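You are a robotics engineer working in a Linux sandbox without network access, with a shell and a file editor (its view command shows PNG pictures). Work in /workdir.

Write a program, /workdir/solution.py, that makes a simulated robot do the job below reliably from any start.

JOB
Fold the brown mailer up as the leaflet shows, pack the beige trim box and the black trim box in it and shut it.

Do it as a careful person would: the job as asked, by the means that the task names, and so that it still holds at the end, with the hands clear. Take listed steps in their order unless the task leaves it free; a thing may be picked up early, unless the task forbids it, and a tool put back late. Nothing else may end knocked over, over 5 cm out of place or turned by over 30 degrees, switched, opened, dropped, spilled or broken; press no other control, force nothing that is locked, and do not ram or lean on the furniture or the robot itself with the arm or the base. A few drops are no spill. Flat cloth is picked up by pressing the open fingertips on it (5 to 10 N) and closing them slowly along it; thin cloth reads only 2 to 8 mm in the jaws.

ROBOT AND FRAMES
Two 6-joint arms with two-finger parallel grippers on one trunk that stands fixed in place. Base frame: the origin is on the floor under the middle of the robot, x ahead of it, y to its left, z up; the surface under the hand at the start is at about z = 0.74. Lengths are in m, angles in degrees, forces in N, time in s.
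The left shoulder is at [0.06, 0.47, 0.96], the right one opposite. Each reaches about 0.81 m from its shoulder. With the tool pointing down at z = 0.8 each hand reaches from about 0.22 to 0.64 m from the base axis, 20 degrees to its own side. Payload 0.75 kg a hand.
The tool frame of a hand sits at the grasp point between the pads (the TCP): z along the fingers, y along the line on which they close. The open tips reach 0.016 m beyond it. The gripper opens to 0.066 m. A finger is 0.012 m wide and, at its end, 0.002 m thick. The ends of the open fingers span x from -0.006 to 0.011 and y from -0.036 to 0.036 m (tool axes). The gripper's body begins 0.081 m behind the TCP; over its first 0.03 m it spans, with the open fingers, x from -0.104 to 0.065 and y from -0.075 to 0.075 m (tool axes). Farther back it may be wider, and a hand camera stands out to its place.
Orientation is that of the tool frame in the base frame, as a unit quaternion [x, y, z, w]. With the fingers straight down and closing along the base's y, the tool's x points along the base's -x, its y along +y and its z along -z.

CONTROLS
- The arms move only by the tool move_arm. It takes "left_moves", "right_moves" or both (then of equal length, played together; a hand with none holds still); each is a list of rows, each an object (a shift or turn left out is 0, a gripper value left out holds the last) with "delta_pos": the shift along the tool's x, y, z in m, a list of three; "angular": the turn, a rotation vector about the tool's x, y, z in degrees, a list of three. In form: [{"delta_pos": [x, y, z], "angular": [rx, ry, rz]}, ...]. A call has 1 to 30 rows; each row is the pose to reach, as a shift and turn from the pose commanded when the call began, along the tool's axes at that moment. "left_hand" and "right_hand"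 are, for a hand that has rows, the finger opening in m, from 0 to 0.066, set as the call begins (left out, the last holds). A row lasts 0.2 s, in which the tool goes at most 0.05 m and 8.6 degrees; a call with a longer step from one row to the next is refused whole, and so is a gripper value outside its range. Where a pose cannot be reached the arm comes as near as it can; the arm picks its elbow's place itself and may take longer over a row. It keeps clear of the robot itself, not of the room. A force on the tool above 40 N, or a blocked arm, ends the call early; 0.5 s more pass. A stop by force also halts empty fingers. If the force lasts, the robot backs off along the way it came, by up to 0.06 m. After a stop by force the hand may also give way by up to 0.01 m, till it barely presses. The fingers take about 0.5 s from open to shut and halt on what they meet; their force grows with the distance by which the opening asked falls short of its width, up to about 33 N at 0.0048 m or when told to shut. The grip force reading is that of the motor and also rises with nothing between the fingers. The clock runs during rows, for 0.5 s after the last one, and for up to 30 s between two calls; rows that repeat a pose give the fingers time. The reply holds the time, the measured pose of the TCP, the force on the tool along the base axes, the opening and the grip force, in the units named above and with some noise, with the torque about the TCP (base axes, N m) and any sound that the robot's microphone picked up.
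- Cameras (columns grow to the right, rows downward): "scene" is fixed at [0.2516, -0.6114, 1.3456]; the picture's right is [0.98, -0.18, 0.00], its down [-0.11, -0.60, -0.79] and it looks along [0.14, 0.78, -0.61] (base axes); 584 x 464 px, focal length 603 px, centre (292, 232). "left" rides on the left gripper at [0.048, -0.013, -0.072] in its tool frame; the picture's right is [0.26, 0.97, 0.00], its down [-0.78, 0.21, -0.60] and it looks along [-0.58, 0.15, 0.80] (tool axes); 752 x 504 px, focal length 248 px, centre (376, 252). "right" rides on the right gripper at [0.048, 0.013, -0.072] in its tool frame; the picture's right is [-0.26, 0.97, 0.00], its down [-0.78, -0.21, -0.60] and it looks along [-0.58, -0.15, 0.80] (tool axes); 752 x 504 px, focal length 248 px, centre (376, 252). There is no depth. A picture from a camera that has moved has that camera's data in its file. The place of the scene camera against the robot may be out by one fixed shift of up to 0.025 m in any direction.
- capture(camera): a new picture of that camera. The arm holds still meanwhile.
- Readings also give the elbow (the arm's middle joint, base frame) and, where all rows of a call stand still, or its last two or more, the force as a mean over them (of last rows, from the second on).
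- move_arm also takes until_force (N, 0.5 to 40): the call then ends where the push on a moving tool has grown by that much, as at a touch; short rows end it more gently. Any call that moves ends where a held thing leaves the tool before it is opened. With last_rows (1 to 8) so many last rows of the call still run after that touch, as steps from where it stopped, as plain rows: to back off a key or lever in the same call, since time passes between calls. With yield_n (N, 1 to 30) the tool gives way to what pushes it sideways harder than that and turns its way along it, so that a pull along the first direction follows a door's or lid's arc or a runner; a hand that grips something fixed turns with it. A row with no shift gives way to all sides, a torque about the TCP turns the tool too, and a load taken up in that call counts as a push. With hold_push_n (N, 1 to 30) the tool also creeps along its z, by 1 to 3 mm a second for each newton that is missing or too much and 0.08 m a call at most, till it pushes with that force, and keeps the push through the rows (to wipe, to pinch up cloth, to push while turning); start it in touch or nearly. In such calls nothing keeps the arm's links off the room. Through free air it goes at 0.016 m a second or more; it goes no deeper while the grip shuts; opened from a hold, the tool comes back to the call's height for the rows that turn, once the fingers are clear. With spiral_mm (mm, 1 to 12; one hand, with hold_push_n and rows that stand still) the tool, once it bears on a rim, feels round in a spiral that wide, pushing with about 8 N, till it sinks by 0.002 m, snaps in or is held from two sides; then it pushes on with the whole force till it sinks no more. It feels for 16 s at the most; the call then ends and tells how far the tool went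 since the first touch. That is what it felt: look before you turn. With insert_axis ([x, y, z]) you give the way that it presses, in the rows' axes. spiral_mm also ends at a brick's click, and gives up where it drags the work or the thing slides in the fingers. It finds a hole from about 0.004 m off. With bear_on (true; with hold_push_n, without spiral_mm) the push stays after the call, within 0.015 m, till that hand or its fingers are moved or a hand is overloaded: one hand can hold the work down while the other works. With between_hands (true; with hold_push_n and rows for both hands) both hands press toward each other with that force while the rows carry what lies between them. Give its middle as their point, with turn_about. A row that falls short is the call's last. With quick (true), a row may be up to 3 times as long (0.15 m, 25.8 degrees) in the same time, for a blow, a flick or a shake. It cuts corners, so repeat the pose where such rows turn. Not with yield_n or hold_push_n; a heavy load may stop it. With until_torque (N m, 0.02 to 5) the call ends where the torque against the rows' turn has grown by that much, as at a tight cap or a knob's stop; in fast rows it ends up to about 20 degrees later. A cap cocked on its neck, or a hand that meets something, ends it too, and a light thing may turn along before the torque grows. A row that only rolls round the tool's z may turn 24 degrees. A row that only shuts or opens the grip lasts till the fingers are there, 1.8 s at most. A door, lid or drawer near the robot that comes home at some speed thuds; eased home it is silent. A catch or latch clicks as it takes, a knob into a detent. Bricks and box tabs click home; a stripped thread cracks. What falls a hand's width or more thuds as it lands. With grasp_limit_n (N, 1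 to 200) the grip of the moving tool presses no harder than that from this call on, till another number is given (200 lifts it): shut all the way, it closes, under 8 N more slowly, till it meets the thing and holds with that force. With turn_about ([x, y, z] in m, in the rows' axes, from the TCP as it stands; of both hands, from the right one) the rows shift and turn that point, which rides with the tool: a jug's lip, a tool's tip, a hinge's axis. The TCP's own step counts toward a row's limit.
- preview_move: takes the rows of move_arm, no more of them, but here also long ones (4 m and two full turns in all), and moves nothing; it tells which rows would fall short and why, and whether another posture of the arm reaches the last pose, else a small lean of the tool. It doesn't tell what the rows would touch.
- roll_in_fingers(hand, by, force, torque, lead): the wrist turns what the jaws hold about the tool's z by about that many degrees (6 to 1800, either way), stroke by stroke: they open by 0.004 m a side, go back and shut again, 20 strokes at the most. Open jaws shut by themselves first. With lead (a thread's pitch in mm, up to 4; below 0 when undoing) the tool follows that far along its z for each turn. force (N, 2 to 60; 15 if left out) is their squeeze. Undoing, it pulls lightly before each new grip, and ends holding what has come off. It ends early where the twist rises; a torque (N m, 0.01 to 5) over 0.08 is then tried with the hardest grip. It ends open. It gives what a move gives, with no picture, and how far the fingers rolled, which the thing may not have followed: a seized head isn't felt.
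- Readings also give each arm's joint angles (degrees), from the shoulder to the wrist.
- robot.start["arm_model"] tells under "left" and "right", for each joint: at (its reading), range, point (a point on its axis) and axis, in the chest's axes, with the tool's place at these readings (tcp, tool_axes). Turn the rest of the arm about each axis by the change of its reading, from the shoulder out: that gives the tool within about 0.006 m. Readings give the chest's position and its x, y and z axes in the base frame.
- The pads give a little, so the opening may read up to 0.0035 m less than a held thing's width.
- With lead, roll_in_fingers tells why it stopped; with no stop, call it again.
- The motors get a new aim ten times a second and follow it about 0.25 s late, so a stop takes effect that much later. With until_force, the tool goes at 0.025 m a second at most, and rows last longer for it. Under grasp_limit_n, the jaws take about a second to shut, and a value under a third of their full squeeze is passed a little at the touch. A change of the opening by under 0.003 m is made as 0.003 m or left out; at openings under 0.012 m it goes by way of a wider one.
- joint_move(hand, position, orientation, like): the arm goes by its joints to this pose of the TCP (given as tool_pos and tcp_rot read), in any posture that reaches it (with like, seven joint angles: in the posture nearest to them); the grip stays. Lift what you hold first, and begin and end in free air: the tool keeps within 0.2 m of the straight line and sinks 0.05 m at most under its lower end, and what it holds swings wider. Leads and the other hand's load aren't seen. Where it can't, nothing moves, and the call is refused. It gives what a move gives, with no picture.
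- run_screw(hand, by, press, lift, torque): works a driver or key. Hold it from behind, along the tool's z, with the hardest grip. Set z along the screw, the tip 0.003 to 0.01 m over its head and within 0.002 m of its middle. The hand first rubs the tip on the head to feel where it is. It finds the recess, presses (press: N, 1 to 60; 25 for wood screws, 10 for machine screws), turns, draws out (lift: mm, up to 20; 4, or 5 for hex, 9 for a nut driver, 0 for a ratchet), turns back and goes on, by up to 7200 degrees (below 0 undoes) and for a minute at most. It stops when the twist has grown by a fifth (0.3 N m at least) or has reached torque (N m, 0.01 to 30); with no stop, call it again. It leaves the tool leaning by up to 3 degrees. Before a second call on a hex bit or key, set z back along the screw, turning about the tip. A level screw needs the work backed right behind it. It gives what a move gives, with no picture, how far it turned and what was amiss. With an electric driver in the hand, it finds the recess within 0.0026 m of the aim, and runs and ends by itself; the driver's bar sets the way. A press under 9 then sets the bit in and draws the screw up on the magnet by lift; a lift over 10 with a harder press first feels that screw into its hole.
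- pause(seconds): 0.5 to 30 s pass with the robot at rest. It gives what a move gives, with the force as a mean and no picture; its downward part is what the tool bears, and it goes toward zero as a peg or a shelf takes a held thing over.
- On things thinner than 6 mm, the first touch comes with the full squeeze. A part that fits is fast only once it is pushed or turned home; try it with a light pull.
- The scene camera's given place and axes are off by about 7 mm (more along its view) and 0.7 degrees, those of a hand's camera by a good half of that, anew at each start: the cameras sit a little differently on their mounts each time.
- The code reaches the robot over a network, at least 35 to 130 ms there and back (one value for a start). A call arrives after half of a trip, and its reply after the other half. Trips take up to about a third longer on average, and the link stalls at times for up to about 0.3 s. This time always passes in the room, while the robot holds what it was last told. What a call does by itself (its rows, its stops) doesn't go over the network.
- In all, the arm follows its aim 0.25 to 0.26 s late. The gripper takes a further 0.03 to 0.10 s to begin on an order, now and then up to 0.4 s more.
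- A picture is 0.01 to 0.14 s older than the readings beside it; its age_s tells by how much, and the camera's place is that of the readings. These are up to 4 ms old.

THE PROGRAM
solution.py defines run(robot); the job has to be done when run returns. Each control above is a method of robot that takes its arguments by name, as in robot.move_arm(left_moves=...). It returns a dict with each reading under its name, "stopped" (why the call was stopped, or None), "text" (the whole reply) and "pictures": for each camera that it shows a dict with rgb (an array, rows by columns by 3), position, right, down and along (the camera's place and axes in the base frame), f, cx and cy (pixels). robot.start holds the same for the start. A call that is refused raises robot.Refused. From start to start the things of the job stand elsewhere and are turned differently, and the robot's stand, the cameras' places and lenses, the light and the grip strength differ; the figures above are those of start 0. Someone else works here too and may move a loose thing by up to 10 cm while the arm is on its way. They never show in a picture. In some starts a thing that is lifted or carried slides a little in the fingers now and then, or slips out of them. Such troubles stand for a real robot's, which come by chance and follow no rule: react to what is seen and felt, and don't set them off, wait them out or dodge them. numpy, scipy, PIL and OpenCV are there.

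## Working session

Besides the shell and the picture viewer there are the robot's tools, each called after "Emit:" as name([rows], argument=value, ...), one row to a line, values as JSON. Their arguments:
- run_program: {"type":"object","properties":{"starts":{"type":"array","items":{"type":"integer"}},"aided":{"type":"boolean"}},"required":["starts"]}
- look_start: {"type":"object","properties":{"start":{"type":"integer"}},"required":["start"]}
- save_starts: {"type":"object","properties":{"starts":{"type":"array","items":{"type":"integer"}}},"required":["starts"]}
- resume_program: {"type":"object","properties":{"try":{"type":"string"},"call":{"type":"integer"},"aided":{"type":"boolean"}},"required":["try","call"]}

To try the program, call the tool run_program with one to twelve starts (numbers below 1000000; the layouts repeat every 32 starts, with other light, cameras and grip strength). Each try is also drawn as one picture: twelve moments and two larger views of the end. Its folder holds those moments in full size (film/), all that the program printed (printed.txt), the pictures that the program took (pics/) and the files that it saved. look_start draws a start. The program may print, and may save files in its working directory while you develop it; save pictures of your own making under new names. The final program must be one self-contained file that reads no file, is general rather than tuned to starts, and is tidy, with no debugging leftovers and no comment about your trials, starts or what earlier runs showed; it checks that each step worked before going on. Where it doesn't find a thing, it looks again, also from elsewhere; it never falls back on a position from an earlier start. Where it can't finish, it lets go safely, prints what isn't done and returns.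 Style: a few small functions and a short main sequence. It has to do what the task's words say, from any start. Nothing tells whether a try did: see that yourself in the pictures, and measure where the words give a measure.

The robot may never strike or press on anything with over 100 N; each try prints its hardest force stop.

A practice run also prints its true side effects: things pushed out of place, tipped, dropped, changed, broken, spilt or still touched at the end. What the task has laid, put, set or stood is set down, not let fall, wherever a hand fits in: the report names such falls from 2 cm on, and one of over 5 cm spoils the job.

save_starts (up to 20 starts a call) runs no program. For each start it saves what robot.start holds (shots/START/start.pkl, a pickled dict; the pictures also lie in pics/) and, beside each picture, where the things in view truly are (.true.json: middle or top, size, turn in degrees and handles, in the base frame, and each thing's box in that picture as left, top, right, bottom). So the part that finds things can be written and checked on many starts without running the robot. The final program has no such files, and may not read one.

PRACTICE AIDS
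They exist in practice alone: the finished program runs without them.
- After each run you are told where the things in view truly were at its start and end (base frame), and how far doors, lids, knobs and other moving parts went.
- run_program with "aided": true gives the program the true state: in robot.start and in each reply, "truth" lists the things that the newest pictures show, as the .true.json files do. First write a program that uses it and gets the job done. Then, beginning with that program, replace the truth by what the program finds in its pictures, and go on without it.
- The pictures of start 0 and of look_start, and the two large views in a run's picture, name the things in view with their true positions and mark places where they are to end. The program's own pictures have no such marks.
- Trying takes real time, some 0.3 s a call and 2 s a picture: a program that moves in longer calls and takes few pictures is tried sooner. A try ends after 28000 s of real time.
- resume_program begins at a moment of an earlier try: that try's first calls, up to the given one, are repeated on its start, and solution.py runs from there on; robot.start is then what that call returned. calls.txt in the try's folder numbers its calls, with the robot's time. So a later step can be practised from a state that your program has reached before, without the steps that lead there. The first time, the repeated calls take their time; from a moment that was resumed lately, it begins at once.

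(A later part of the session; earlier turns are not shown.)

```bash
cd /workdir; cat src/d_job.py src/e_steps.py
```

```text
# ---------------------------------------------------------------- keeping track

FLAT = dict.fromkeys(CREASES, 0.0)
# From where each hand looks at the flat blank to learn its errors: lean, pitch, roll, distance and the v aimed at.
SURVEY = ((0, 0, 0, 190, 40), (0, 25, 0, 170, 20), (25, -12, 30, 170, 60), (50, 15, 0, 180, 0), (50, 15, -90, 180, 30),
          (20, 0, -90, 170, 40), (10, 15, -135, 170, 20), (35, 10, 45, 160, -20), (40, 5, -45, 140, 30),
          (0, 0, -45, 130, 30), (15, 22, -90, 140, 20))
Sighting = namedtuple("Sighting", "hand joints camera whitener")


class Job(Robot):
    """The robot together with what it knows of the mailer and the table."""

    def __init__(self, robot):
        super().__init__(robot)
        self.mailer = dict(FLAT, x=340.0, y=100.0, yaw=-90.0, **{f"{side} tabs": 0 for side in SIDE})
        self.edge = None  # the y at which the table ends on the right; a rack stands beyond
        self.home = None  # where the mailer is to lie for the present work

    def believe(self, state):
        self.mailer = {**self.mailer, **state}
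        self.where = on_table(*self.pose())

    def pose(self):
        return np.array([self.mailer[name] for name in POSE])

    def on(self, panel, u, v, w=0):
        """Where a point of the flat blank lies now."""
        return place(folded(self.mailer)[panel], (u, v, w))

    def square(self, goal):
        """A goal given as if the mailer lay square before the robot."""
        square = on_table(np.clip(self.mailer["x"], 330, 375), np.clip(self.mailer["y"], 0, 150), -90)
        return moved(np.linalg.inv(self.where) @ square, goal)

    def lookout(self, hand, aside=0):
        """Where a hand is out of the way and sees the whole mailer."""
        s = SIDE[hand]
        return self.square(Goal((s * (210 - aside), -70, 230 + aside), tilted(s * 15, 30 - aside / 6, 0, s * 40)))

    def park(self, hand, *by_way_of):
        self.travel(hand, *by_way_of, self.lookout(hand))

    def views(self, hands=HANDS):
        for hand in hands:
            self.jaws(hand, OPEN)
        return [self.picture(hand) for hand in hands]

    def look(self, expected=None, hands=HANDS):
        """Finds the mailer anew, which may be as it was or as expected. If it shows badly, looks from elsewhere."""
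        guesses = [self.mailer] + ([{**self.mailer, **expected}] if expected else [])
        for aside in (30, 60, 0):
            match = locate(self.views(hands), guesses)
            if match.share > 0.6:
                return self.believe(match.state())
            for hand in hands:
                self.travel(hand, self.lookout(hand, aside))
        raise Stuck("the mailer is lost from sight")

    def back_out(self, hand):
        """Lets go, draws a hand back along its fingers and parks it."""
        self.anchor(hand)
        self.arms[hand].restart()
        here = self.aim(hand)
        if np.linalg.norm(here.point - self.lookout(hand).point) > 70:
            if 0.7 < self.arms[hand].opening() < 15:
                self.jaws(hand, 30)
            back = here._replace(point=here.point - here.axes[:, 2] * np.clip(260 - here.point[2], 10, 100))
            self.move(hand, self.within_reach(hand, back), step=15)
            self.move(hand, self.within_reach(hand, shifted(back, w=max(150 - back.point[2], 0))))
        self.park(hand)

    def withdraw(self):
        """Clears both hands from whatever they were at, the busy one first."""
        for hand in (self.busy, OTHER[self.busy]):
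            for _ in range(3):
                with suppress(Missed):
                    self.back_out(hand)
                    break

    def attempt(self, step, *arguments):
        """Tries a step, and clears the hands if it goes wrong."""
        try:
            step(self, *arguments)
        except Missed as mishap:
            print(f"{step.__name__}: {mishap}")
            self.withdraw()


def come_forward(job):
    """Brings both hands from wherever they start to before the robot."""
    for hand in HANDS:
        job.anchor(hand)
        here = job.aim(hand)
        if here.point[0] > 250 and hand == "right":
            job.move(hand, *[Goal((u, 215, 260), here.axes) for u in (here.point[0], 200)])
    for hand in HANDS:
        job.park(hand)


def find_blank(job):
    views = job.views()
    match = Match(views, job.mailer, dict(x=60, y=100, yaw=25), [1.5] * 6).search()
    job.believe(match.state())


def sight_blank(job, hand):
    """Where a hand's camera is against the flat blank, if the blank shows well."""
    job.pause(0.5)
    match = Match([job.picture(hand)], job.mailer, {}, [20] * 3 + [4] * 3)
    for start in (match.scan, match.search):
        start().refine((30, 20, 12, 12, 7, 7, 4, 4, 3, 3, 2, 2))
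        if match.share > 0.8 and match.count > 70:
            doubt = np.linalg.inv(match.weight)[-6:, -6:] + np.diag([0.3] * 3 + [0.06] * 3) ** 2
            return [Sighting(hand, job.arms[hand].read_joints(), np.linalg.inv(job.where) @ match.camera(0, match.best),
                             np.linalg.inv(np.linalg.cholesky(doubt)))]
    return []


def fit_errors(job, sightings):
    """Fits the blank's place and each arm's joint and camera errors; True if they explain the sightings."""
    usual = np.tile([3] * 6 + [4] * 3 + [0.3] * 3, 2)

    def misfit(values):
        errors, back = dict(zip(HANDS, values[3:].reshape(2, 12))), np.linalg.inv(on_table(*values[:3]))
        parts = []
        for hand, joints, camera, whitener in sightings:
            tool = chain(hand, joints + errors[hand][:6])[0]
            gap = np.linalg.inv(camera) @ back @ tool @ job.arms[hand].mount @ nudge(errors[hand][6:])
            parts.append(whitener @ np.concatenate([gap[:3, 3], turn_of(gap[:3, :3])]))
        return np.concatenate(parts + [values[3:] / usual])

    fit = least_squares(misfit, np.concatenate([job.pose(), np.zeros(24)]), loss="soft_l1", f_scale=2)
    if np.percentile(abs(fit.fun), 90) > 4:
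        return False
    for arm, errors in zip(job.arms.values(), fit.x[3:].reshape(2, 12)):
        arm.zero, arm.mount = errors[:6], arm.mount @ nudge(errors[6:])
    job.believe(dict(zip(POSE, fit.x)))
    return True


def calibrate(job):
    """Learns where the fingertips and cameras truly are, from pictures of the flat blank."""
    for _ in range(3):
        find_blank(job)
        for hand in HANDS:
            job.park(hand)
        sightings = []
        for hand, s in SIDE.items():
            for lean, pitch, roll, distance, v in SURVEY:
                axes = tilted(s * lean, pitch, s * roll)
                job.travel(hand, job.within_reach(hand, job.square(Goal((0, v, 0) - distance * axes[:, 2], axes))))
                sightings += sight_blank(job, hand)
            job.park(hand)
            sightings += sight_blank(job, hand)
        if all(sum(one.hand == hand for one in sightings) >= 7 for hand in HANDS) and fit_errors(job, sightings):
            return
    raise Stuck("the flat mailer was not found")


# ---------------------------------------------------------------- keeping the mailer in its place

def drag(job):
    """Slides the flat blank towards its home under a fingertip of each hand."""
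    start, paths = job.pose(), {}
    for hand, s in SIDE.items():
        spot = min(((s * 150, 25, CARD), (s * 110, 85, CARD), (s * 105, 180, CARD)),
                   key=lambda spot: abs(place(job.where, spot)[0] - 350))
        axes = job.square(Goal(spot, tilted(s * 15))).axes
        job.press(hand, Goal(spot, axes), 5)
        points = [place(np.linalg.inv(job.where) @ on_table(*start + (job.home - start) * share), spot)
                  for share in np.linspace(0, 1.1, 5)]
        paths[hand] = [job.within_reach(hand, Goal(b, axes, unit(b - a) * 2.5 + (0, 0, -5)))
                       for a, b in zip(points, points[1:])]
    job.play(paths, step=20)
    job.believe(dict(zip(POSE, job.home)))
    for hand in HANDS:
        job.lift(hand, 60)
        job.park(hand)


def hold_front(job, hand, force=18):
    """Pinches the front wall, keeping it upright and the mailer down on the table."""
    s = SIDE[hand]
    grip = Goal((s * 32, job.on("front", 0, -100, CARD / 2)[1], 44), tilted(s * 35, 0, s * 90))
    job.travel(hand, shifted(grip, s * 120, -10, 130), shifted(grip, s * 35, 0, 60), opening=44)
    job.reach(hand, shifted(grip, s * 18, 0, 32))
    job.move(hand, grip, step=10)
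    job.pinch(hand)
    job.move(hand, shifted(grip, w=-1, push=(0, 0, -force)))


def let_go(job, hand):
    s = SIDE[hand]
    job.relax(hand)
    job.jaws(hand, 30)
    job.move(hand, shifted(job.aim(hand), s * 35, 0, 60))
    job.park(hand, shifted(job.aim(hand), s * 85, -10, 70))


def slide(job):
    """Slides the mailer to its home by its front wall."""
    hand = "left" if job.mailer["y"] + job.home[1] > 120 else "right"
    hold_front(job, hand, 0)
    grip = job.aim(hand)
    job.believe(dict(zip(POSE, job.home)))
    job.move(hand, grip, grip, step=12)
    let_go(job, hand)


def bring_home(job, slack=(12, 12, 4)):
    for _ in range(5):
        if np.all(abs(job.pose() - job.home) < slack) or job.mailer["lid"] > 25:
            return
        before = dict(zip(POSE, job.pose()))
        job.attempt(slide if job.mailer["front"] > 70 else drag)
        job.look(before)
    if np.any(abs(job.pose() - job.home) > (40, 40, 15)):
        raise Stuck("the mailer cannot be laid square")


def fold(job, marks, step, *arguments, besides=None):
    """Repeats a step until the mailer is seen past all its marks. Other creases may move, as given in besides."""
    def short():
        return [name for name, mark in marks.items() if job.mailer[name] < mark]

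    for _ in range(4):
        if not short():
            return
        bring_home(job, (25, 16, 9))
        job.attempt(step, *arguments)
        job.look({**{name: mark + 10 for name, mark in marks.items()}, **(besides or {})})
    if short():
        raise Stuck(f"the mailer's {' and '.join(short())} would not fold")


# ---------------------------------------------------------------- front and back walls

def prick_up(job, s, edge, v, press, grip, angle):
    """Catches a flat panel's edge with one fingertip and tips it up about the other, so that a finger fits under."""
    hand = "left" if place(job.where, (s * 125, 0, 0))[1] > 0 else "right"
    arm = job.arms[hand]
    lean = s * 2.3 + arm.skew
    level = Goal((s * (edge - 45), v, 0), tilted(lean), NO_PUSH, s * 17)
    job.travel(hand, shifted(level, w=60), opening=OPEN)
    job.reach(hand, shifted(level, w=10))
    job.bear_on(hand, shifted(level, w=2), press)
    middle = job.tip(hand)
    job.jaws(hand, 0, grip)
    opening = arm.opening()
    if opening < 30:
        arm.skew -= 2 * np.sign(job.tip(hand)[0] - middle[0])
        raise Missed("a fingertip slid over the card")
    pivot = job.aim(hand, s * opening / 2)
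    tipped = pivot._replace(axes=tilted(lean - s * angle), push=(0, 0, -press))
    job.move(hand, tipped)
    job.pause()
    job.move(hand, shifted(tipped, w=2), opening=opening + 4)
    job.move(hand, shifted(pivot, w=45))
    job.park(hand)


def slip_under(job, e, swing, holder):
    """Holds the base down and slips a left finger under the ear and on under the back (e = 1) or front wall."""
    axes, wall = tilted(-60, 0, 0, swing), "back" if e > 0 else "front"
    if job.mailer[wall] < 10:
        fold(job, {f"left {wall} ear": 12}, prick_up, -1, 133.5, e * 81, 16, 8, 38)
    job.travel("left", Goal((-170, e * 92, 45), axes, NO_PUSH, 33), opening=OPEN)
    job.press("right", holder, 22)
    job.reach("left", Goal((-142, e * 92, 10), axes, NO_PUSH, 33))
    job.move("left", Goal((-110, e * 95, 5), axes, NO_PUSH, 33), step=8)
    job.move("left", *[Goal((u, e * 96, w), axes, (push, 0, 0), 33)
                       for u, w, push in ((-95, 3, 0), (-87, 3, 2), (-80, 4, 4), (-74, 7, 4))], step=3)


def outside_wall(e, angle, u, r, gap=0):
    """A point r up the back (e = 1) or front wall, gap off its outer face, and the way that folds the wall."""
    inwards = np.array([0, -e * sin(angle), cos(angle)])
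    return np.array([u, e * (54.1 + r * cos(angle)), 1.3 + r * sin(angle)]) - inwards * (1.3 + gap), inwards


def lift_back(job):
    def at(angle, u=-75, r=40, force=0):
        point, inwards = outside_wall(1, angle, u, r)
        push = inwards * force + (2 * (force and angle < 50), 0, 0)
        return Goal(point, tilted(-60, 0, angle, -12 * sin(angle) ** 3), push, 33)

    slip_under(job, 1, 0, Goal((10, -10, CARD), tilted(27, 0, -63, -30)))
    job.move("left", *[at(angle, force=3) for angle in (20, 30, 45, 60, 75, 90, 98)], step=4)
    job.pause()
    job.move("left", *[at(angle, -78, 38) for angle in (80, 60, 48)], at(45, -165, 42))
    job.lift("right")
    job.park("right")
    job.park("left", Goal((-200, 40, 120), tilted(-45)))


def lift_front(job):
    def at(angle, u=-72, force=0):
        point, inwards = outside_wall(-1, angle, u, 37)
        push = inwards * force + (2 * bool(force), 0, 0)
        return Goal(point - (0, 8, 4), tilted(-60 + 10 * sin(angle) ** 2, 0, 0, -8 * cos(angle)), push, 33)

    slip_under(job, -1, -8, Goal((45, 20, CARD), tilted(27)))
    job.move("left", *[at(angle, force=3) for angle in (20, 30, 45, 60, 75, 90, 98)], step=4)
    job.pause()
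    job.move("left", *[at(angle, -78) for angle in (80, 60, 45)], at(45, -165))
    job.lift("right")
    job.park("right")
    job.park("left", Goal((-200, -70, 120), tilted(-45)))


def fold_front(job):
    """Comes down before the front wall's top edge and folds the wall well past upright."""
    def at(angle, force=0):
        r, gap = (np.interp(angle, (30, 60, 90, 120, 150), keys) for keys in ((62, 56, 48, 45, 44), (17, 15, 9, 5, 3)))
        point, inwards = outside_wall(-1, angle, -30, r, gap)
        return Goal(point, tilted(-30), inwards * force)

    job.press("right", Goal((45, 20, CARD), tilted(27)), 22)
    rest = min(job.mailer["front"], 75)
    job.travel("left", shifted(at(rest), -30, -12, 60), opening=0)
    job.reach("left", shifted(at(rest), -12, -12, 22))
    job.move("left", shifted(at(rest), v=-10), *[at(angle, 2) for angle in np.linspace(rest, 148, 9)], step=6)
    job.pause(8)
    job.move("left", *[at(angle) for angle in (130, 110, 90, 70)], shifted(at(70), -30, -5, 55), step=10)
    job.lift("right")
    job.park("right")
    job.park("left")


def fold_back(job):
    """Pushes the lid over from behind, then slides down it and folds the back wall well past upright."""
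    def at(angle, u, r, gap, lean, pitch=0, force=0):
        point, inwards = outside_wall(1, angle, u, r, gap)
        return Goal(point, tilted(-lean, pitch), inwards * force)

    job.press("right", Goal((146, 0, CARD), tilted(30, 0, 90)), 22)
    rest = job.mailer["back"]
    job.travel("left", Goal((-190, 0, 130), tilted(-50)), at(rest, -165, 190, 45, 70), opening=0)
    over = [at(65, -45, 190, 15, 68), at(90, -45, 190, 9, 60), at(115, -35, 180, 4, 48), at(130, -25, 150, 2, 38)]
    down = [at(132, -20, 100, 1, 32, -8, 1), at(135, -20, 50, 1, 28, -15, 3), at(146, -20, 45, 1, 28, -10, 5),
            at(156, -20, 45, 1, 28, -5, 8)]
    job.move("left", at(rest, -45, 190, 45, 70), *over, step=15)
    job.move("left", *down, step=8)
    job.pause(8)
    job.move("left", at(135, -20, 50, 1, 28, -15), at(128, -20, 100, 1, 32, -8), *over[:0:-1],
             at(72, -45, 190, 20, 65), at(72, -170, 190, 20, 65), step=20)
    job.park("left", Goal((-200, 0, 170), tilted(-50)))
    job.lift("right")
    job.park("right")


def raise_walls(job):
    for side in ("right", "left"):
        fold(job, {f"{side} inner": 9}, prick_up, SIDE[side], 217.5, 0, 22, 13, 38)
    fold(job, {"back": 25}, lift_back)
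    fold(job, {"front": 32}, lift_front)
    fold(job, {"front": 73}, fold_front, besides={f"{side} front ear": -8 for side in SIDE})
    fold(job, {"back": 75}, fold_back, besides={f"{side} back ear": -12 for side in SIDE})


# ---------------------------------------------------------------- ears

# At each angle of an ear: the fingertip's height up the wall, and the hand's lean, roll and swing.
EAR_SWEEPS = {"back": ((0, 16, 48, -55, 10), (30, 16, 48, -55, 5), (60, 16, 48, -50, -10), (80, 16, 48, -35, -12),
                       (110, 20, 48, -10, -10), (140, 22, 50, 0, -12), (165, 22, 54, 0, -22)),
              "front": ((0, 28, 36, 90, 0), (90, 26, 42, 90, -8), (130, 32, 36, 90, -6), (165, 40, 30, 90, 0))}


def fold_ear(job, hand, wall):
    """Sweeps an ear well past square, with the hand turned so that it clears the lid's wing."""
    s, e, ear = SIDE[hand], 1 if wall == "back" else -1, f"{hand} {wall} ear"
    angles, *columns = zip(*EAR_SWEEPS[wall])

    def at(angle, gap, r=37, rise=0, force=0):
        height, lean, roll, swing = (np.interp(angle, angles, column) for column in columns)
        panel = folded({**job.mailer, ear: angle})[ear]
        point = place(panel, (s * (85 + r), e * (54.1 + height + rise), -gap))
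        return Goal(point, tilted(s * lean, 0, s * roll, s * swing), panel[:3, 2] * force)

    start = min(job.mailer[ear], 60) - 10
    job.travel(hand, Goal((s * 155, e * 50, 110), at(0, 0).axes), at(start, 16, 46, 36), opening=0)
    job.reach(hand, at(start, 16, 42, 5))
    job.move(hand, *[at(angle, 5, force=2) for angle in np.linspace(start + 10, 168, 12)], step=8)
    job.pause(4)
    job.move(hand, *[at(angle, 7) for angle in (145, 125, 105, 85)], shifted(at(80, 45), w=35), step=15)


def fold_two_ears(job, hand):
    hold_front(job, OTHER[hand])
    job.look({"front": 88}, [hand])
    for wall in ("back", "front"):
        if job.mailer[f"{hand} {wall} ear"] < 82:
            fold_ear(job, hand, wall)
    job.park(hand)
    let_go(job, OTHER[hand])


def stand_back(job):
    """Pushes the back wall upright again, by the root of the left wing."""
    def at(angle, u=-98, gap=0, force=0):
        point, inwards = outside_wall(1, angle, u, 98, gap + 6)
        return Goal(point, tilted(-62, 0, 30, -25), inwards * force)

    rest = min(job.mailer["back"] - 4, 62)
    hold_front(job, "right")
    job.travel("left", Goal((-200, 20, 130), tilted(-50)), at(rest, -170, 8), opening=0)
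    job.move("left", at(rest, gap=8), at(75, force=0.5), at(92, force=1), step=10)
    job.pause()
    job.move("left", at(75), at(75, -170, 10), step=15)
    job.park("left", Goal((-200, 20, 130), tilted(-50)))
    let_go(job, "right")


def fold_ears(job):
    for side in ("right", "left"):
        fold(job, {f"{side} back ear": 82, f"{side} front ear": 82}, fold_two_ears, side, besides={"back": 68})
    fold(job, {"back": 78}, stand_back)


# ---------------------------------------------------------------- side walls

def raise_side(job, hand):
    """Slips the shut fingers under a side flap and stands it up."""
    s, rest = SIDE[hand], job.mailer[f"{hand} outer"]

    def at(angle, r, lean, along=0, up=0):
        point = (s * (88 + r * cos(angle) + 2 * sin(angle)), -5, r * sin(angle))
        return Goal(point, tilted(s * lean), (-s * (along * cos(angle) + up * sin(angle)), 0, up * cos(angle)))

    if rest < 20:
        job.travel(hand, Goal((s * 234, -5, 60), tilted(s * 32)), opening=0)
        job.reach(hand, Goal((s * 232, -5, 5), tilted(s * 32)))
        job.move(hand, Goal((s * 215, -5, 4), tilted(s * 32), (-s, 0, 0)), step=6)
        way = [at(12, 122, 32, 1.5), at(25, 117, 36, 1.5), at(40, 104, 44), at(55, 80, 52)]
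    else:
        job.travel(hand, Goal((s * 225, -5, 90), tilted(s * 55)), opening=0)
        job.reach(hand, Goal((s * 215, -5, 22), tilted(s * 58)))
        way = [at(20, 62, 62), at(40, 54, 62), at(55, 54, 60)]
    job.move(hand, *way, at(70, 60, 55, up=2), at(80, 56, 58, up=2), step=8)


# The fingertip's u and w, the hand's lean and pitch, the opening, and the pushes downwards and inwards.
BREAK_TOP = ((99, 76, 62, 0, 22, 0, 0), (91, 76, 62, 0, 22, 0, 0), (87, 76, 62, 0, 22, 0, 2), (83, 75.5, 62, 0, 22, 1, 5),
             (79, 73, 62, 0, 25, 3, 6), (75, 68, 62, 0, 31, 5, 4))
ROLL_OVER = ((89.5, 44, 61, 0, 44, 0, 1), (89.5, 38, 57, 2, 44, 1, 1), (89.5, 32, 47, 5, 41, 1, 1),
             (89.5, 32, 32, 10, 33, 1, 1), (89, 29, 14, 20, 31, 1, 0), (89, 20, 0, 25, 36, 0, 0))


def roll_side(job, hand):
    """Bends the inner wall over the ears with the upper finger, while the lower one braces the outer wall."""
    s = SIDE[hand]
    for keys, finger in ((BREAK_TOP, s), (ROLL_OVER, -s)):
        for u, w, lean, pitch, opening, down, inwards in keys:
            goal = Goal((s * u, -5, w), tilted(s * lean, pitch), (-s * inwards, 0, -down), finger * opening / 2)
            job.move(hand, goal, step=6, opening=opening)


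def lock_side(job, hand, clicks):
    """Pinches the double wall shut while pulling up, so that its tabs glide over the base, then wipes them home."""
    s = SIDE[hand]

    def at(opening, w, down=0):
        return Goal((s * 89.5, -3, w), tilted(0, 25), (0, 0, -down), -s * opening / 2)

    for pull, grip in ((3, 8), (5, 12), (5, 6), (7, 10)):
        job.move(hand, at(26, 21), opening=26)
        job.move(hand, at(12, 21, -pull), opening=0)
        job.pause(0.5)
        job.move(hand, at(9, 22), opening=0, grip=grip)
        job.pause(0.5)
        job.move(hand, at(9, 20, grip), at(9, 16, 2 * grip), step=2)
        job.relax(hand)
        if job.clicks < clicks:
            job.jaws(hand, 0)
        if job.clicks >= clicks:
            break
    job.jaws(hand, 22)
    job.move(hand, Goal((s * 85, -6, 50), tilted(0, 25)), Goal((s * 85, -25, 105), tilted(0, 25)))
    job.park(hand)


def fold_side(job, hand):
    clicks = job.clicks
    hold_front(job, OTHER[hand])
    job.look(hands=[hand])
    try:
        raise_side(job, hand)
        roll_side(job, hand)
        lock_side(job, hand, clicks + 2)
    finally:
        job.mailer[f"{hand} tabs"] += job.clicks - clicks
    let_go(job, OTHER[hand])


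def fold_sides(job):
    for side in ("left", "right"):
        hidden = {f"{side} top": 81, f"{side} inner": 99, f"{side} back ear": 90, f"{side} front ear": 90}
        fold(job, {f"{side} outer": 82, f"{side} tabs": 1}, fold_side, side, besides=hidden)
        job.believe(hidden)
```

```bash
cd /workdir; cat src/f_boxes.py src/g_lid.py src/h_main.py src/b_things.py
```

```text
# ---------------------------------------------------------------- the trim boxes

SQUARE = on_table(0, 0, -90)
# Points on the outside of a hand: the fingers, the rail they run on and the cameras.
HULL = np.array([(x, side * y, z) for side in (-1, 1) for x, y, z in (
    (0, 45, -10), (0, 58, -45), (28, 76, -81), (-28, 76, -81), (28, 40, -81), (67, 25, -80), (-104, 25, -98),
    (-112, 25, -125), (-60, 25, -110))])
# Blocks that the standing mailer fills, as middle and half size.
MAILER_BLOCKS = (((0, 0, 0), (90, 56, 66)), ((0, 85, 110), (130, 34, 116)))


def survey(job, aside=0):
    """Two views from the right hand that cover the table's right part."""
    views = []
    for pitch in (-12, 35):
        job.travel("right", moved(np.linalg.inv(job.where) @ SQUARE, Goal((150 + aside, 325, 260), tilted(0, pitch))))
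        views += job.views(["right"])
    return views


def find_boxes(job, count):
    """The places (x, y, yaw) of the boxes on the table. If some are missing, they are sought from elsewhere too."""
    views = []
    for aside in (0, -90, 40):
        views += survey(job, aside)
        job.edge = job.edge or find_edge(views)
        boxes = BoxFinder(views, job.mailer, job.edge).boxes()
        if len(boxes) >= count:
            break
    return boxes


def spot_box(job, box):
    """Finds a box anew from close above it."""
    finder = BoxFinder(job.views(["right"]), job.mailer, job.edge)
    seen = finder.fit(*box[:2])
    seen[2] = box[2] + (seen[2] - box[2] + 90) % 180 - 90
    if np.any(abs(seen - box) > 15) or not finder.is_box(seen):
        raise Missed("the box has moved")
    return seen


def room(job, joints, standing):
    """How far the right arm keeps from the rack beside the table, the trunk, its limits and the standing mailer."""
    if joints is None:
        return -100
    tool, points, _ = chain("right", joints)
    hull, arm = place(tool, HULL), np.linspace(points[2], points[3], 12)

    def from_rack(some):
        return np.hypot(np.maximum(385 - some[:, 0], 0), np.maximum(some[:, 1] - job.edge + 18, 0)).min()

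    gaps = [from_rack(hull), from_rack(arm) - 35, np.hypot(*np.maximum(hull[:, ::2] - (170, 840), 0).T).min(),
            points[3, 0] - 175, 2 * (joints[2] - 25), 2 * (joints[4] - 15), 2 * (170 - abs(joints[[3, 5]]).max())]
    local = place(np.linalg.inv(job.where), hull)
    gaps += [(abs(local - middle) - half).max(axis=1).min() for middle, half in MAILER_BLOCKS if standing]
    return min(gaps)


def room_along(job, goals, standing):
    """The least room on the way from the right arm's present posture to the first goal, and straight on to the rest."""
    tools = [tool_at(moved(job.where, goal)) for goal in goals]
    postures = [joints_for("right", part_way(a, b, share))
                for a, b in zip(tools, tools[1:]) for share in np.linspace(0, 1, 9)]
    if any(joints is None for joints in postures) or abs(np.diff(postures, axis=0)).max() > 90:
        return -100
    postures += list(np.linspace(job.arms["right"].joints, postures[0], 12))
    return min(room(job, joints, standing) for joints in postures)


def astride(job, box, pitch, lean=0, w=0):
    """The goal with the open jaws astride a box, the wrist pitched along its length."""
    return shifted(moved(np.linalg.inv(job.where) @ on_table(*box), Goal((0, 0, 5), tilted(lean, pitch, 180))), w=w)


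def plan_carry(job, box, way_from, standing):
    """The roomiest way to take a box and carry it on: its room, the box's place as taken, the pitch and the lean."""
    def rate(box, pitch, lean):
        goals = [astride(job, box, pitch, lean, w) for w in (70, 0)]
        goals += way_from(goals[-1], pitch)[:3 if standing else None]
        return min(room_along(job, goals, standing), 25) - (pitch - 13 + abs(lean)) / 3

    options = [(box + (0, 0, flip), pitch, lean) for flip in (0, 180) for pitch in (13, 21, 29) for lean in (0, -10, 10)]
    return max(((rate(*option), *option) for option in options), key=lambda rated: rated[0])


def pull_box(job, box, standing):
    """Draws a box that cannot be grasped towards the open table, under the shut fingertips."""
    way = unit(np.array([380, job.edge + 150]) - box[:2]) * 70

    def goals(lean, pitch, roll):
        return [moved(np.linalg.inv(job.where) @ on_table(*box[:2] + way * share, -90),
                      Goal((0, 0, w), tilted(lean, pitch, roll))) for share, w in ((0, 80), (0, 20), (1, 20), (1, 80))]

    options = [(lean, pitch, roll) for lean in range(-30, 31, 10) for pitch in (0, 15, 30, 45) for roll in (0, 90, -90)]
    above, first, last, _ = goals(*max(options, key=lambda option: min(room_along(job, goals(*option), standing), 30)
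                                       - np.hypot(*option[:2]) / 10))
    job.press("right", first, 4)
    job.move("right", shifted(last, push=(0, 0, -4)), step=12)
    job.lift("right", 80)


def check_grip(job):
    if not 15 < job.arms["right"].opening() < 45:
        raise Missed("the box is not in the jaws")


def grasp_box(job, box, pitch, lean):
    """Takes a box with a light grip, and gives the goal at which it was taken."""
    job.travel("right", astride(job, box, pitch, lean, 70), opening=OPEN)
    grasp = astride(job, spot_box(job, box), pitch, lean)
    job.reach("right", shifted(grasp, w=28))
    job.move("right", shifted(grasp, w=7), shifted(grasp, w=7), step=8)
    if job.tip("right")[2] > 17:
        raise Missed("a finger came down on the box")
    job.move("right", grasp, grasp, step=8)
    job.jaws("right", 0, 8)
    check_grip(job)
    return grasp


def carry_box(job, box, way_from, standing=False):
    """Takes a box, carries it along a way and sets it down at the end; one that cannot be taken is drawn nearer."""
    rating, box, pitch, lean = plan_carry(job, box, way_from, standing)
    if rating < 5:
        return pull_box(job, box, standing)
    *way, above, end = way_from(grasp_box(job, box, pitch, lean), pitch)
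    job.carrying = True
    try:
        for goal in way:
            job.move("right", goal, step=25)
            check_grip(job)
        with suppress(Missed):
            job.reach("right", above, step=12)
        check_grip(job)
        job.move("right", end, end, step=4)
    finally:
        job.carrying = False
    job.jaws("right", 48)
    job.move("right", above, way[-1], step=15)


def corners_of(box):
    return place(on_table(*box), [(u, v, 0) for u in (-21, 21) for v in (-38, 38)])[:, :2]


def set_aside(job, box, others):
    """Sets a box down along the table's right edge."""
    def free(x):
        gaps = [corners_of(other) - (x, job.edge + 55) for other in others]
        return all(gap[:, 0].min() > 45 or gap[:, 0].max() < -45 or gap[:, 1].min() > 50 for gap in gaps)

    def way_from(grasp, pitch):
        return [shifted(grasp, w=35)] + [astride(job, spot, pitch, 0, w) for w in (35, 15, 0)]

    spot = next(filter(free, range(285, 460, 5)), 460), job.edge + 55, 180
    carry_box(job, box, way_from)
    job.lift("right", 90)


def clear_table(job):
    """Moves the boxes out of the blank's way, and lays the blank where both hands reach it."""
    for _ in range(10):
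        boxes = sorted(find_boxes(job, 2), key=lambda box: np.hypot(*box[:2] - shoulder("right")[:2]))
        job.home = np.array([350, np.clip(round(job.edge + 380, -1), 60, 150), -90])
        in_the_way = [i for i, box in enumerate(boxes) if corners_of(box)[:, 1].max() > job.home[1] - 265]
        if not in_the_way:
            break
        job.attempt(set_aside, boxes.pop(in_the_way[0]), boxes)
    job.park("right")
    job.look()
    bring_home(job)


def pack_box(job, box, u):
    def way_from(grasp, pitch):
        axes = tilted(3, pitch, 180)
        return [shifted(grasp, w=88), Goal((160, -35, 95), axes), Goal((u, -15, 95), axes), Goal((u, -4, 60), axes),
                Goal((u, 5, 26), axes), Goal((u, 6, 7), axes)]

    carry_box(job, box, way_from, standing=True)
    job.lift("right", 110)


def look_inside(job):
    job.travel("right", Goal((0, -45, 135), tilted(3, 13, 180)))
    job.views(["right"])


def pack(job):
    job.home = np.array([375, 35, -90])
    bring_home(job, (16, 14, 5))
    boxes = find_boxes(job, 2)
    for _ in range(8):
        if not boxes:
            break
        job.attempt(pack_box, min(boxes, key=lambda box: box[0]), -26 if len(boxes) > 1 else 23)
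        look_inside(job)
        boxes = find_boxes(job, len(boxes) - 1)
    job.park("right")
    job.look()


# ---------------------------------------------------------------- the lid

LID_HINGE, LID_LENGTH = np.array([0, 54.1, 64.3]), 104.6


def hold_lid(job, hand):
    """Pinches the tuck flap from above, which keeps the lid upright."""
    s = SIDE[hand]
    grip = Goal(job.on("tuck", s * 28, 262, CARD / 2), tilted(s * 42, 0, -s * 90))
    job.travel(hand, shifted(grip, s * 130, -30, 55), shifted(grip, s * 50, 0, 50), opening=56)
    job.reach(hand, shifted(grip, s * 24, 0, 30))
    job.move(hand, grip, step=10)
    job.pinch(hand)
    job.move(hand, Goal((s * 28, 52, 209), grip.axes, (0, 0, -5)), step=5)
    job.believe({"back": 90, "lid": 0, "tuck": 0})


def let_lid_go(job, hand):
    s = SIDE[hand]
    job.relax(hand)
    job.jaws(hand, 50)
    job.move(hand, shifted(job.aim(hand), s * 50, 0, 50))
    job.park(hand, shifted(job.aim(hand), s * 70, -30, 10))


def fold_wing(job, hand):
    """Sweeps a wing forwards with the front finger, then squeezes it against the lid."""
    s, wing = SIDE[hand], f"{hand} wing"

    def axes(lean=55):
        return tilted(s * lean, 0, -s * 90)

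    def at(angle, gap=3, force=0):
        panel, share = folded({**job.mailer, wing: angle})[wing], np.clip(angle / 90, 0, 1)
        point = place(panel, (s * (121 - 6 * share), 161 + 18 * share, -gap))
        return Goal(point, axes(35 + 20 * share), panel[:3, 2] * force, s * 34)

    start = min(job.mailer[wing], 75)
    hold_lid(job, OTHER[hand])
    job.travel(hand, Goal((s * 175, 10, 200), axes(35)), shifted(at(start, 22), s * 30, 0, 50), opening=OPEN)
    job.reach(hand, at(start, 16))
    job.move(hand, *[at(angle, force=2) for angle in np.linspace(start, 135, 10)], step=6)
    job.move(hand, Goal(job.on("lid", s * 42, 177, 4), axes()), opening=9)
    job.pause(4)
    job.move(hand, Goal(job.on("lid", s * 46, 177, 24), axes()), opening=60)
    job.move(hand, Goal(job.on("lid", s * 120, 215, 30), axes(50)), step=12)
    job.park(hand, Goal((s * 170, -10, 200), axes(35)))
    let_lid_go(job, OTHER[hand])


def hold_wall(job):
    """Presses on the top of the right wall, outside the lid's way."""
    job.press("right", Goal((84, -5, 66), tilted(47)), 12, above=45)
    if job.tip("right")[2] < 60:
        raise Missed("the fingers slipped off the wall")


def on_tuck(lid, tuck, u, r, gap=0):
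    """A point r along the tuck flap and gap off its outer face, with the lid and the flap at these angles."""
    return LID_HINGE + turn(x=lid) @ ((u, 0, LID_LENGTH) + turn(x=tuck) @ (0, gap, r))


def fold_tuck(job):
    """Takes the tuck flap by its faces and bends it past square, with the lid leant back."""
    def at(lid, tuck, r=30, u=-15):
        return Goal(on_tuck(lid, tuck, u, r), turn(x=lid + tuck) @ tilted(-16, 0, 90))

    now = job.mailer["back"] + job.mailer["lid"] - 90, job.mailer["tuck"]
    hold_wall(job)
    job.travel("left", at(*now, 100, -110), at(*now, 85, -40), opening=50)
    job.reach("left", at(*now, 65, -25))
    job.move("left", at(*now), step=10)
    job.pinch("left", 25)
    job.move("left", *[at(lid, tuck) for lid, tuck in ((0, 20), (-4, 44), (-8, 66), (-12, 87), (-16, 109))
                       if tuck > now[1]], step=8)
    job.pause(4)
    job.move("left", at(-8, 75), at(-3, 55), step=10)
    job.jaws("left", 30)
    job.move("left", at(-3, 55, 85))
    job.park("left", at(-3, 40, 100, -110))
    job.lift("right", 130)
    job.park("right")


# As the lid comes down: its angle, the tuck flap's angle and the hand's pitch.
CRADLE = ((6, 114, 3), (20, 115, 5), (32, 115, 10), (45, 116, 16), (55, 117, 20), (61, 116, 22), (67, 112, 22), (72, 106, 22))


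def lid_axes(pitch):
    return turn(x=pitch) @ tilted(-15, 0, 90)


def on_lid(lid, pitch, force=0, gap=1.3):
    return Goal(LID_HINGE + turn(x=lid) @ (10, gap, 78), lid_axes(pitch), (0, 0, -force), 22)


def lower_lid(job, lid, tuck):
    """Brings the lid down with one finger on it, while the other steers the tuck flap in behind the front wall."""
    def on_flap(lid, tuck, pitch, opening, r, gap=1.3, force=0):
        return Goal(on_tuck(lid, tuck, 10, r, gap), lid_axes(pitch), (0, force / 3, -force), -opening / 2)

    def cradled(lid, tuck, pitch, force=3.5):
        return on_flap(lid, tuck, pitch, 44, (44 * cos(lid - pitch) - 1.8) / sin(tuck), force=force)

    pitch = np.interp(lid, (6, 55), (0, 20))
    above = on_flap(lid, tuck, pitch, OPEN, 75, 30)
    job.travel("left", shifted(above, -110, -10, 20), above, opening=OPEN)
    job.reach("left", on_flap(lid, tuck, pitch, OPEN, 47, 14))
    job.move("left", *[on_flap(lid + 1, angle, pitch, OPEN, 46, force=1) for angle in np.linspace(tuck, 114, 5)], step=6)
    first, *rest = [key for key in CRADLE if key[0] > lid]
    job.move("left", cradled(max(lid, 6), 114, max(pitch, 3), 1), opening=44)
    job.move("left", *[cradled(*key) for key in [first] + rest], on_lid(75, 14, 4), on_lid(80, 5, 4), step=6)


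def shut_lid(job):
    lid = job.mailer["back"] + job.mailer["lid"] - 90
    hold_wall(job)
    if lid < 66:
        lower_lid(job, lid, job.mailer["tuck"])
    else:
        job.travel("left", shifted(on_lid(lid, 0), -80, 0, 90), on_lid(lid, 0, gap=30), opening=44)
    job.move("left", on_lid(85, 0, 4), on_lid(90, -3, 5), on_lid(90, -3, 8), step=4)
    job.pause(8)
    for hand in HANDS:
        job.lift(hand, 130)
        job.park(hand)


def close(job):
    job.home = np.array([372, np.clip(job.edge + 375, 35, 150), -90])
    bring_home(job, (16, 14, 5))
    for side in ("right", "left"):
        fold(job, {f"{side} wing": 88}, fold_wing, side)
    fold(job, {"tuck": 42}, fold_tuck)
    fold(job, {"lid": 85}, shut_lid, besides={"lid": 91, "tuck": 88})


# ---------------------------------------------------------------- the job

STAGES = (("come to the table", come_forward), ("find the mailer", calibrate), ("make room", clear_table),
          ("raise the front and back walls", raise_walls), ("fold the ears in", fold_ears),
          ("roll the side walls in", fold_sides), ("pack the trim boxes", pack), ("shut the lid", close))


def run(robot):
    job = Job(robot)
    for number, (_, stage) in enumerate(STAGES):
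        try:
            stage(job)
        except (Missed, Stuck) as trouble:
            job.withdraw()
            print(f"Stopped: {trouble}. Not done: {', '.join(name for name, _ in STAGES[number:])}.")
            return
    print("The mailer is folded, packed and shut.")


def find_edge(views):
    """The y at which the table ends on the right."""
    balance = np.zeros(450)
    for view in views:
        x, y = view.ground()
        strip = view.unhidden & (abs(x - 560) < 80)
        balance += np.histogram(-y[strip], 450, (100, 550), weights=view.table[strip] - 0.5)[0]
    return -100.0 - np.argmax(np.cumsum(balance))


def box_faces(box, margin=0, floor=0):
    """The top and the four sides of a trim box at (x, y, yaw)."""
    outline = np.array([(-1, -1), (1, -1), (1, 1), (-1, 1)]) * (21 + margin, 38 + margin)
    bottom, top = (place(on_table(*box), np.column_stack([outline, np.full(4, floor + w)])) for w in (0, 20))
    return [top] + [np.array([top[i - 1], top[i], bottom[i], bottom[i - 1]]) for i in range(4)]


class BoxFinder:
    """Finds trim boxes by their silhouettes against the green table."""

    def __init__(self, views, mailer, edge):
        self.views, self.votes = views, []
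        card = card_faces(panel_frames([mailer[name] for name in STATE]))
        for view in views:
            x, y = view.ground()
            covered = cv2.dilate(view.cover(card, view.camera), np.ones((7, 7)))
            told = view.unhidden & (covered == 0) & (x > 235) & (y > edge + 3)
            bare = view.table & (view.tint < np.median(view.tint[view.table]) / 2)
            self.votes.append(halved(told * np.where(bare, -1, ~view.table | view.dark)))

    def tally(self, faces):
        """The votes for a box, the votes against it and the pixels within a silhouette."""
        within = np.concatenate([vote[view.cover(faces, view.camera, 0.5) > 0]
                                 for view, vote in zip(self.views, self.votes)])
        return np.array([within[within > 0].sum(), -within[within < 0].sum(), len(within) + 1])

    def score(self, box):
        faces = box_faces(box)
        return sum(view.overlap(faces, view.camera, vote) for view, vote in zip(self.views, self.votes))

    def fit(self, x, y):
        """The box near a place that fits best."""
        box = max((np.array([x, y, yaw], float) for yaw in range(0, 180, 15)), key=self.score)
        for size in (8, 8, 4, 4, 2, 2, 1):
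            for step in np.eye(3) * size:
                box = max((box + k * step for k in (0, -1, 1, -2, 2)), key=self.score)
        return box

    def is_box(self, box):
        """Whether a silhouette is filled, with bare table round it."""
        inside = self.tally(box_faces(box))
        ring = self.tally(box_faces(box, 14)) - self.tally(box_faces(box, 4))
        return inside[0] > max(0.35 * inside[2], 3 * inside[1]) and ring[1] > max(0.35 * ring[2], 2 * ring[0])

    def boxes(self):
        grid = np.stack(np.meshgrid(np.arange(240, 660, 4), np.arange(-440, 280, 4), TABLE + 12), axis=-1)[:, :, 0]
        plan = sum(sample(vote, view.project(grid, view.camera) / 2) for view, vote in zip(self.views, self.votes))
        plan, found = cv2.blur(plan, (8, 8)), []
        while plan.max() > 0.3:
            seed = grid.reshape(-1, 3)[plan.argmax(), :2]
            box = self.fit(*seed)
            plan[np.linalg.norm(grid[..., :2] - seed, axis=2) < 28] = 0
            if self.is_box(box) and all(np.hypot(*(box - other)[:2]) > 36 for other in found):
                found.append(box)
        return found
```

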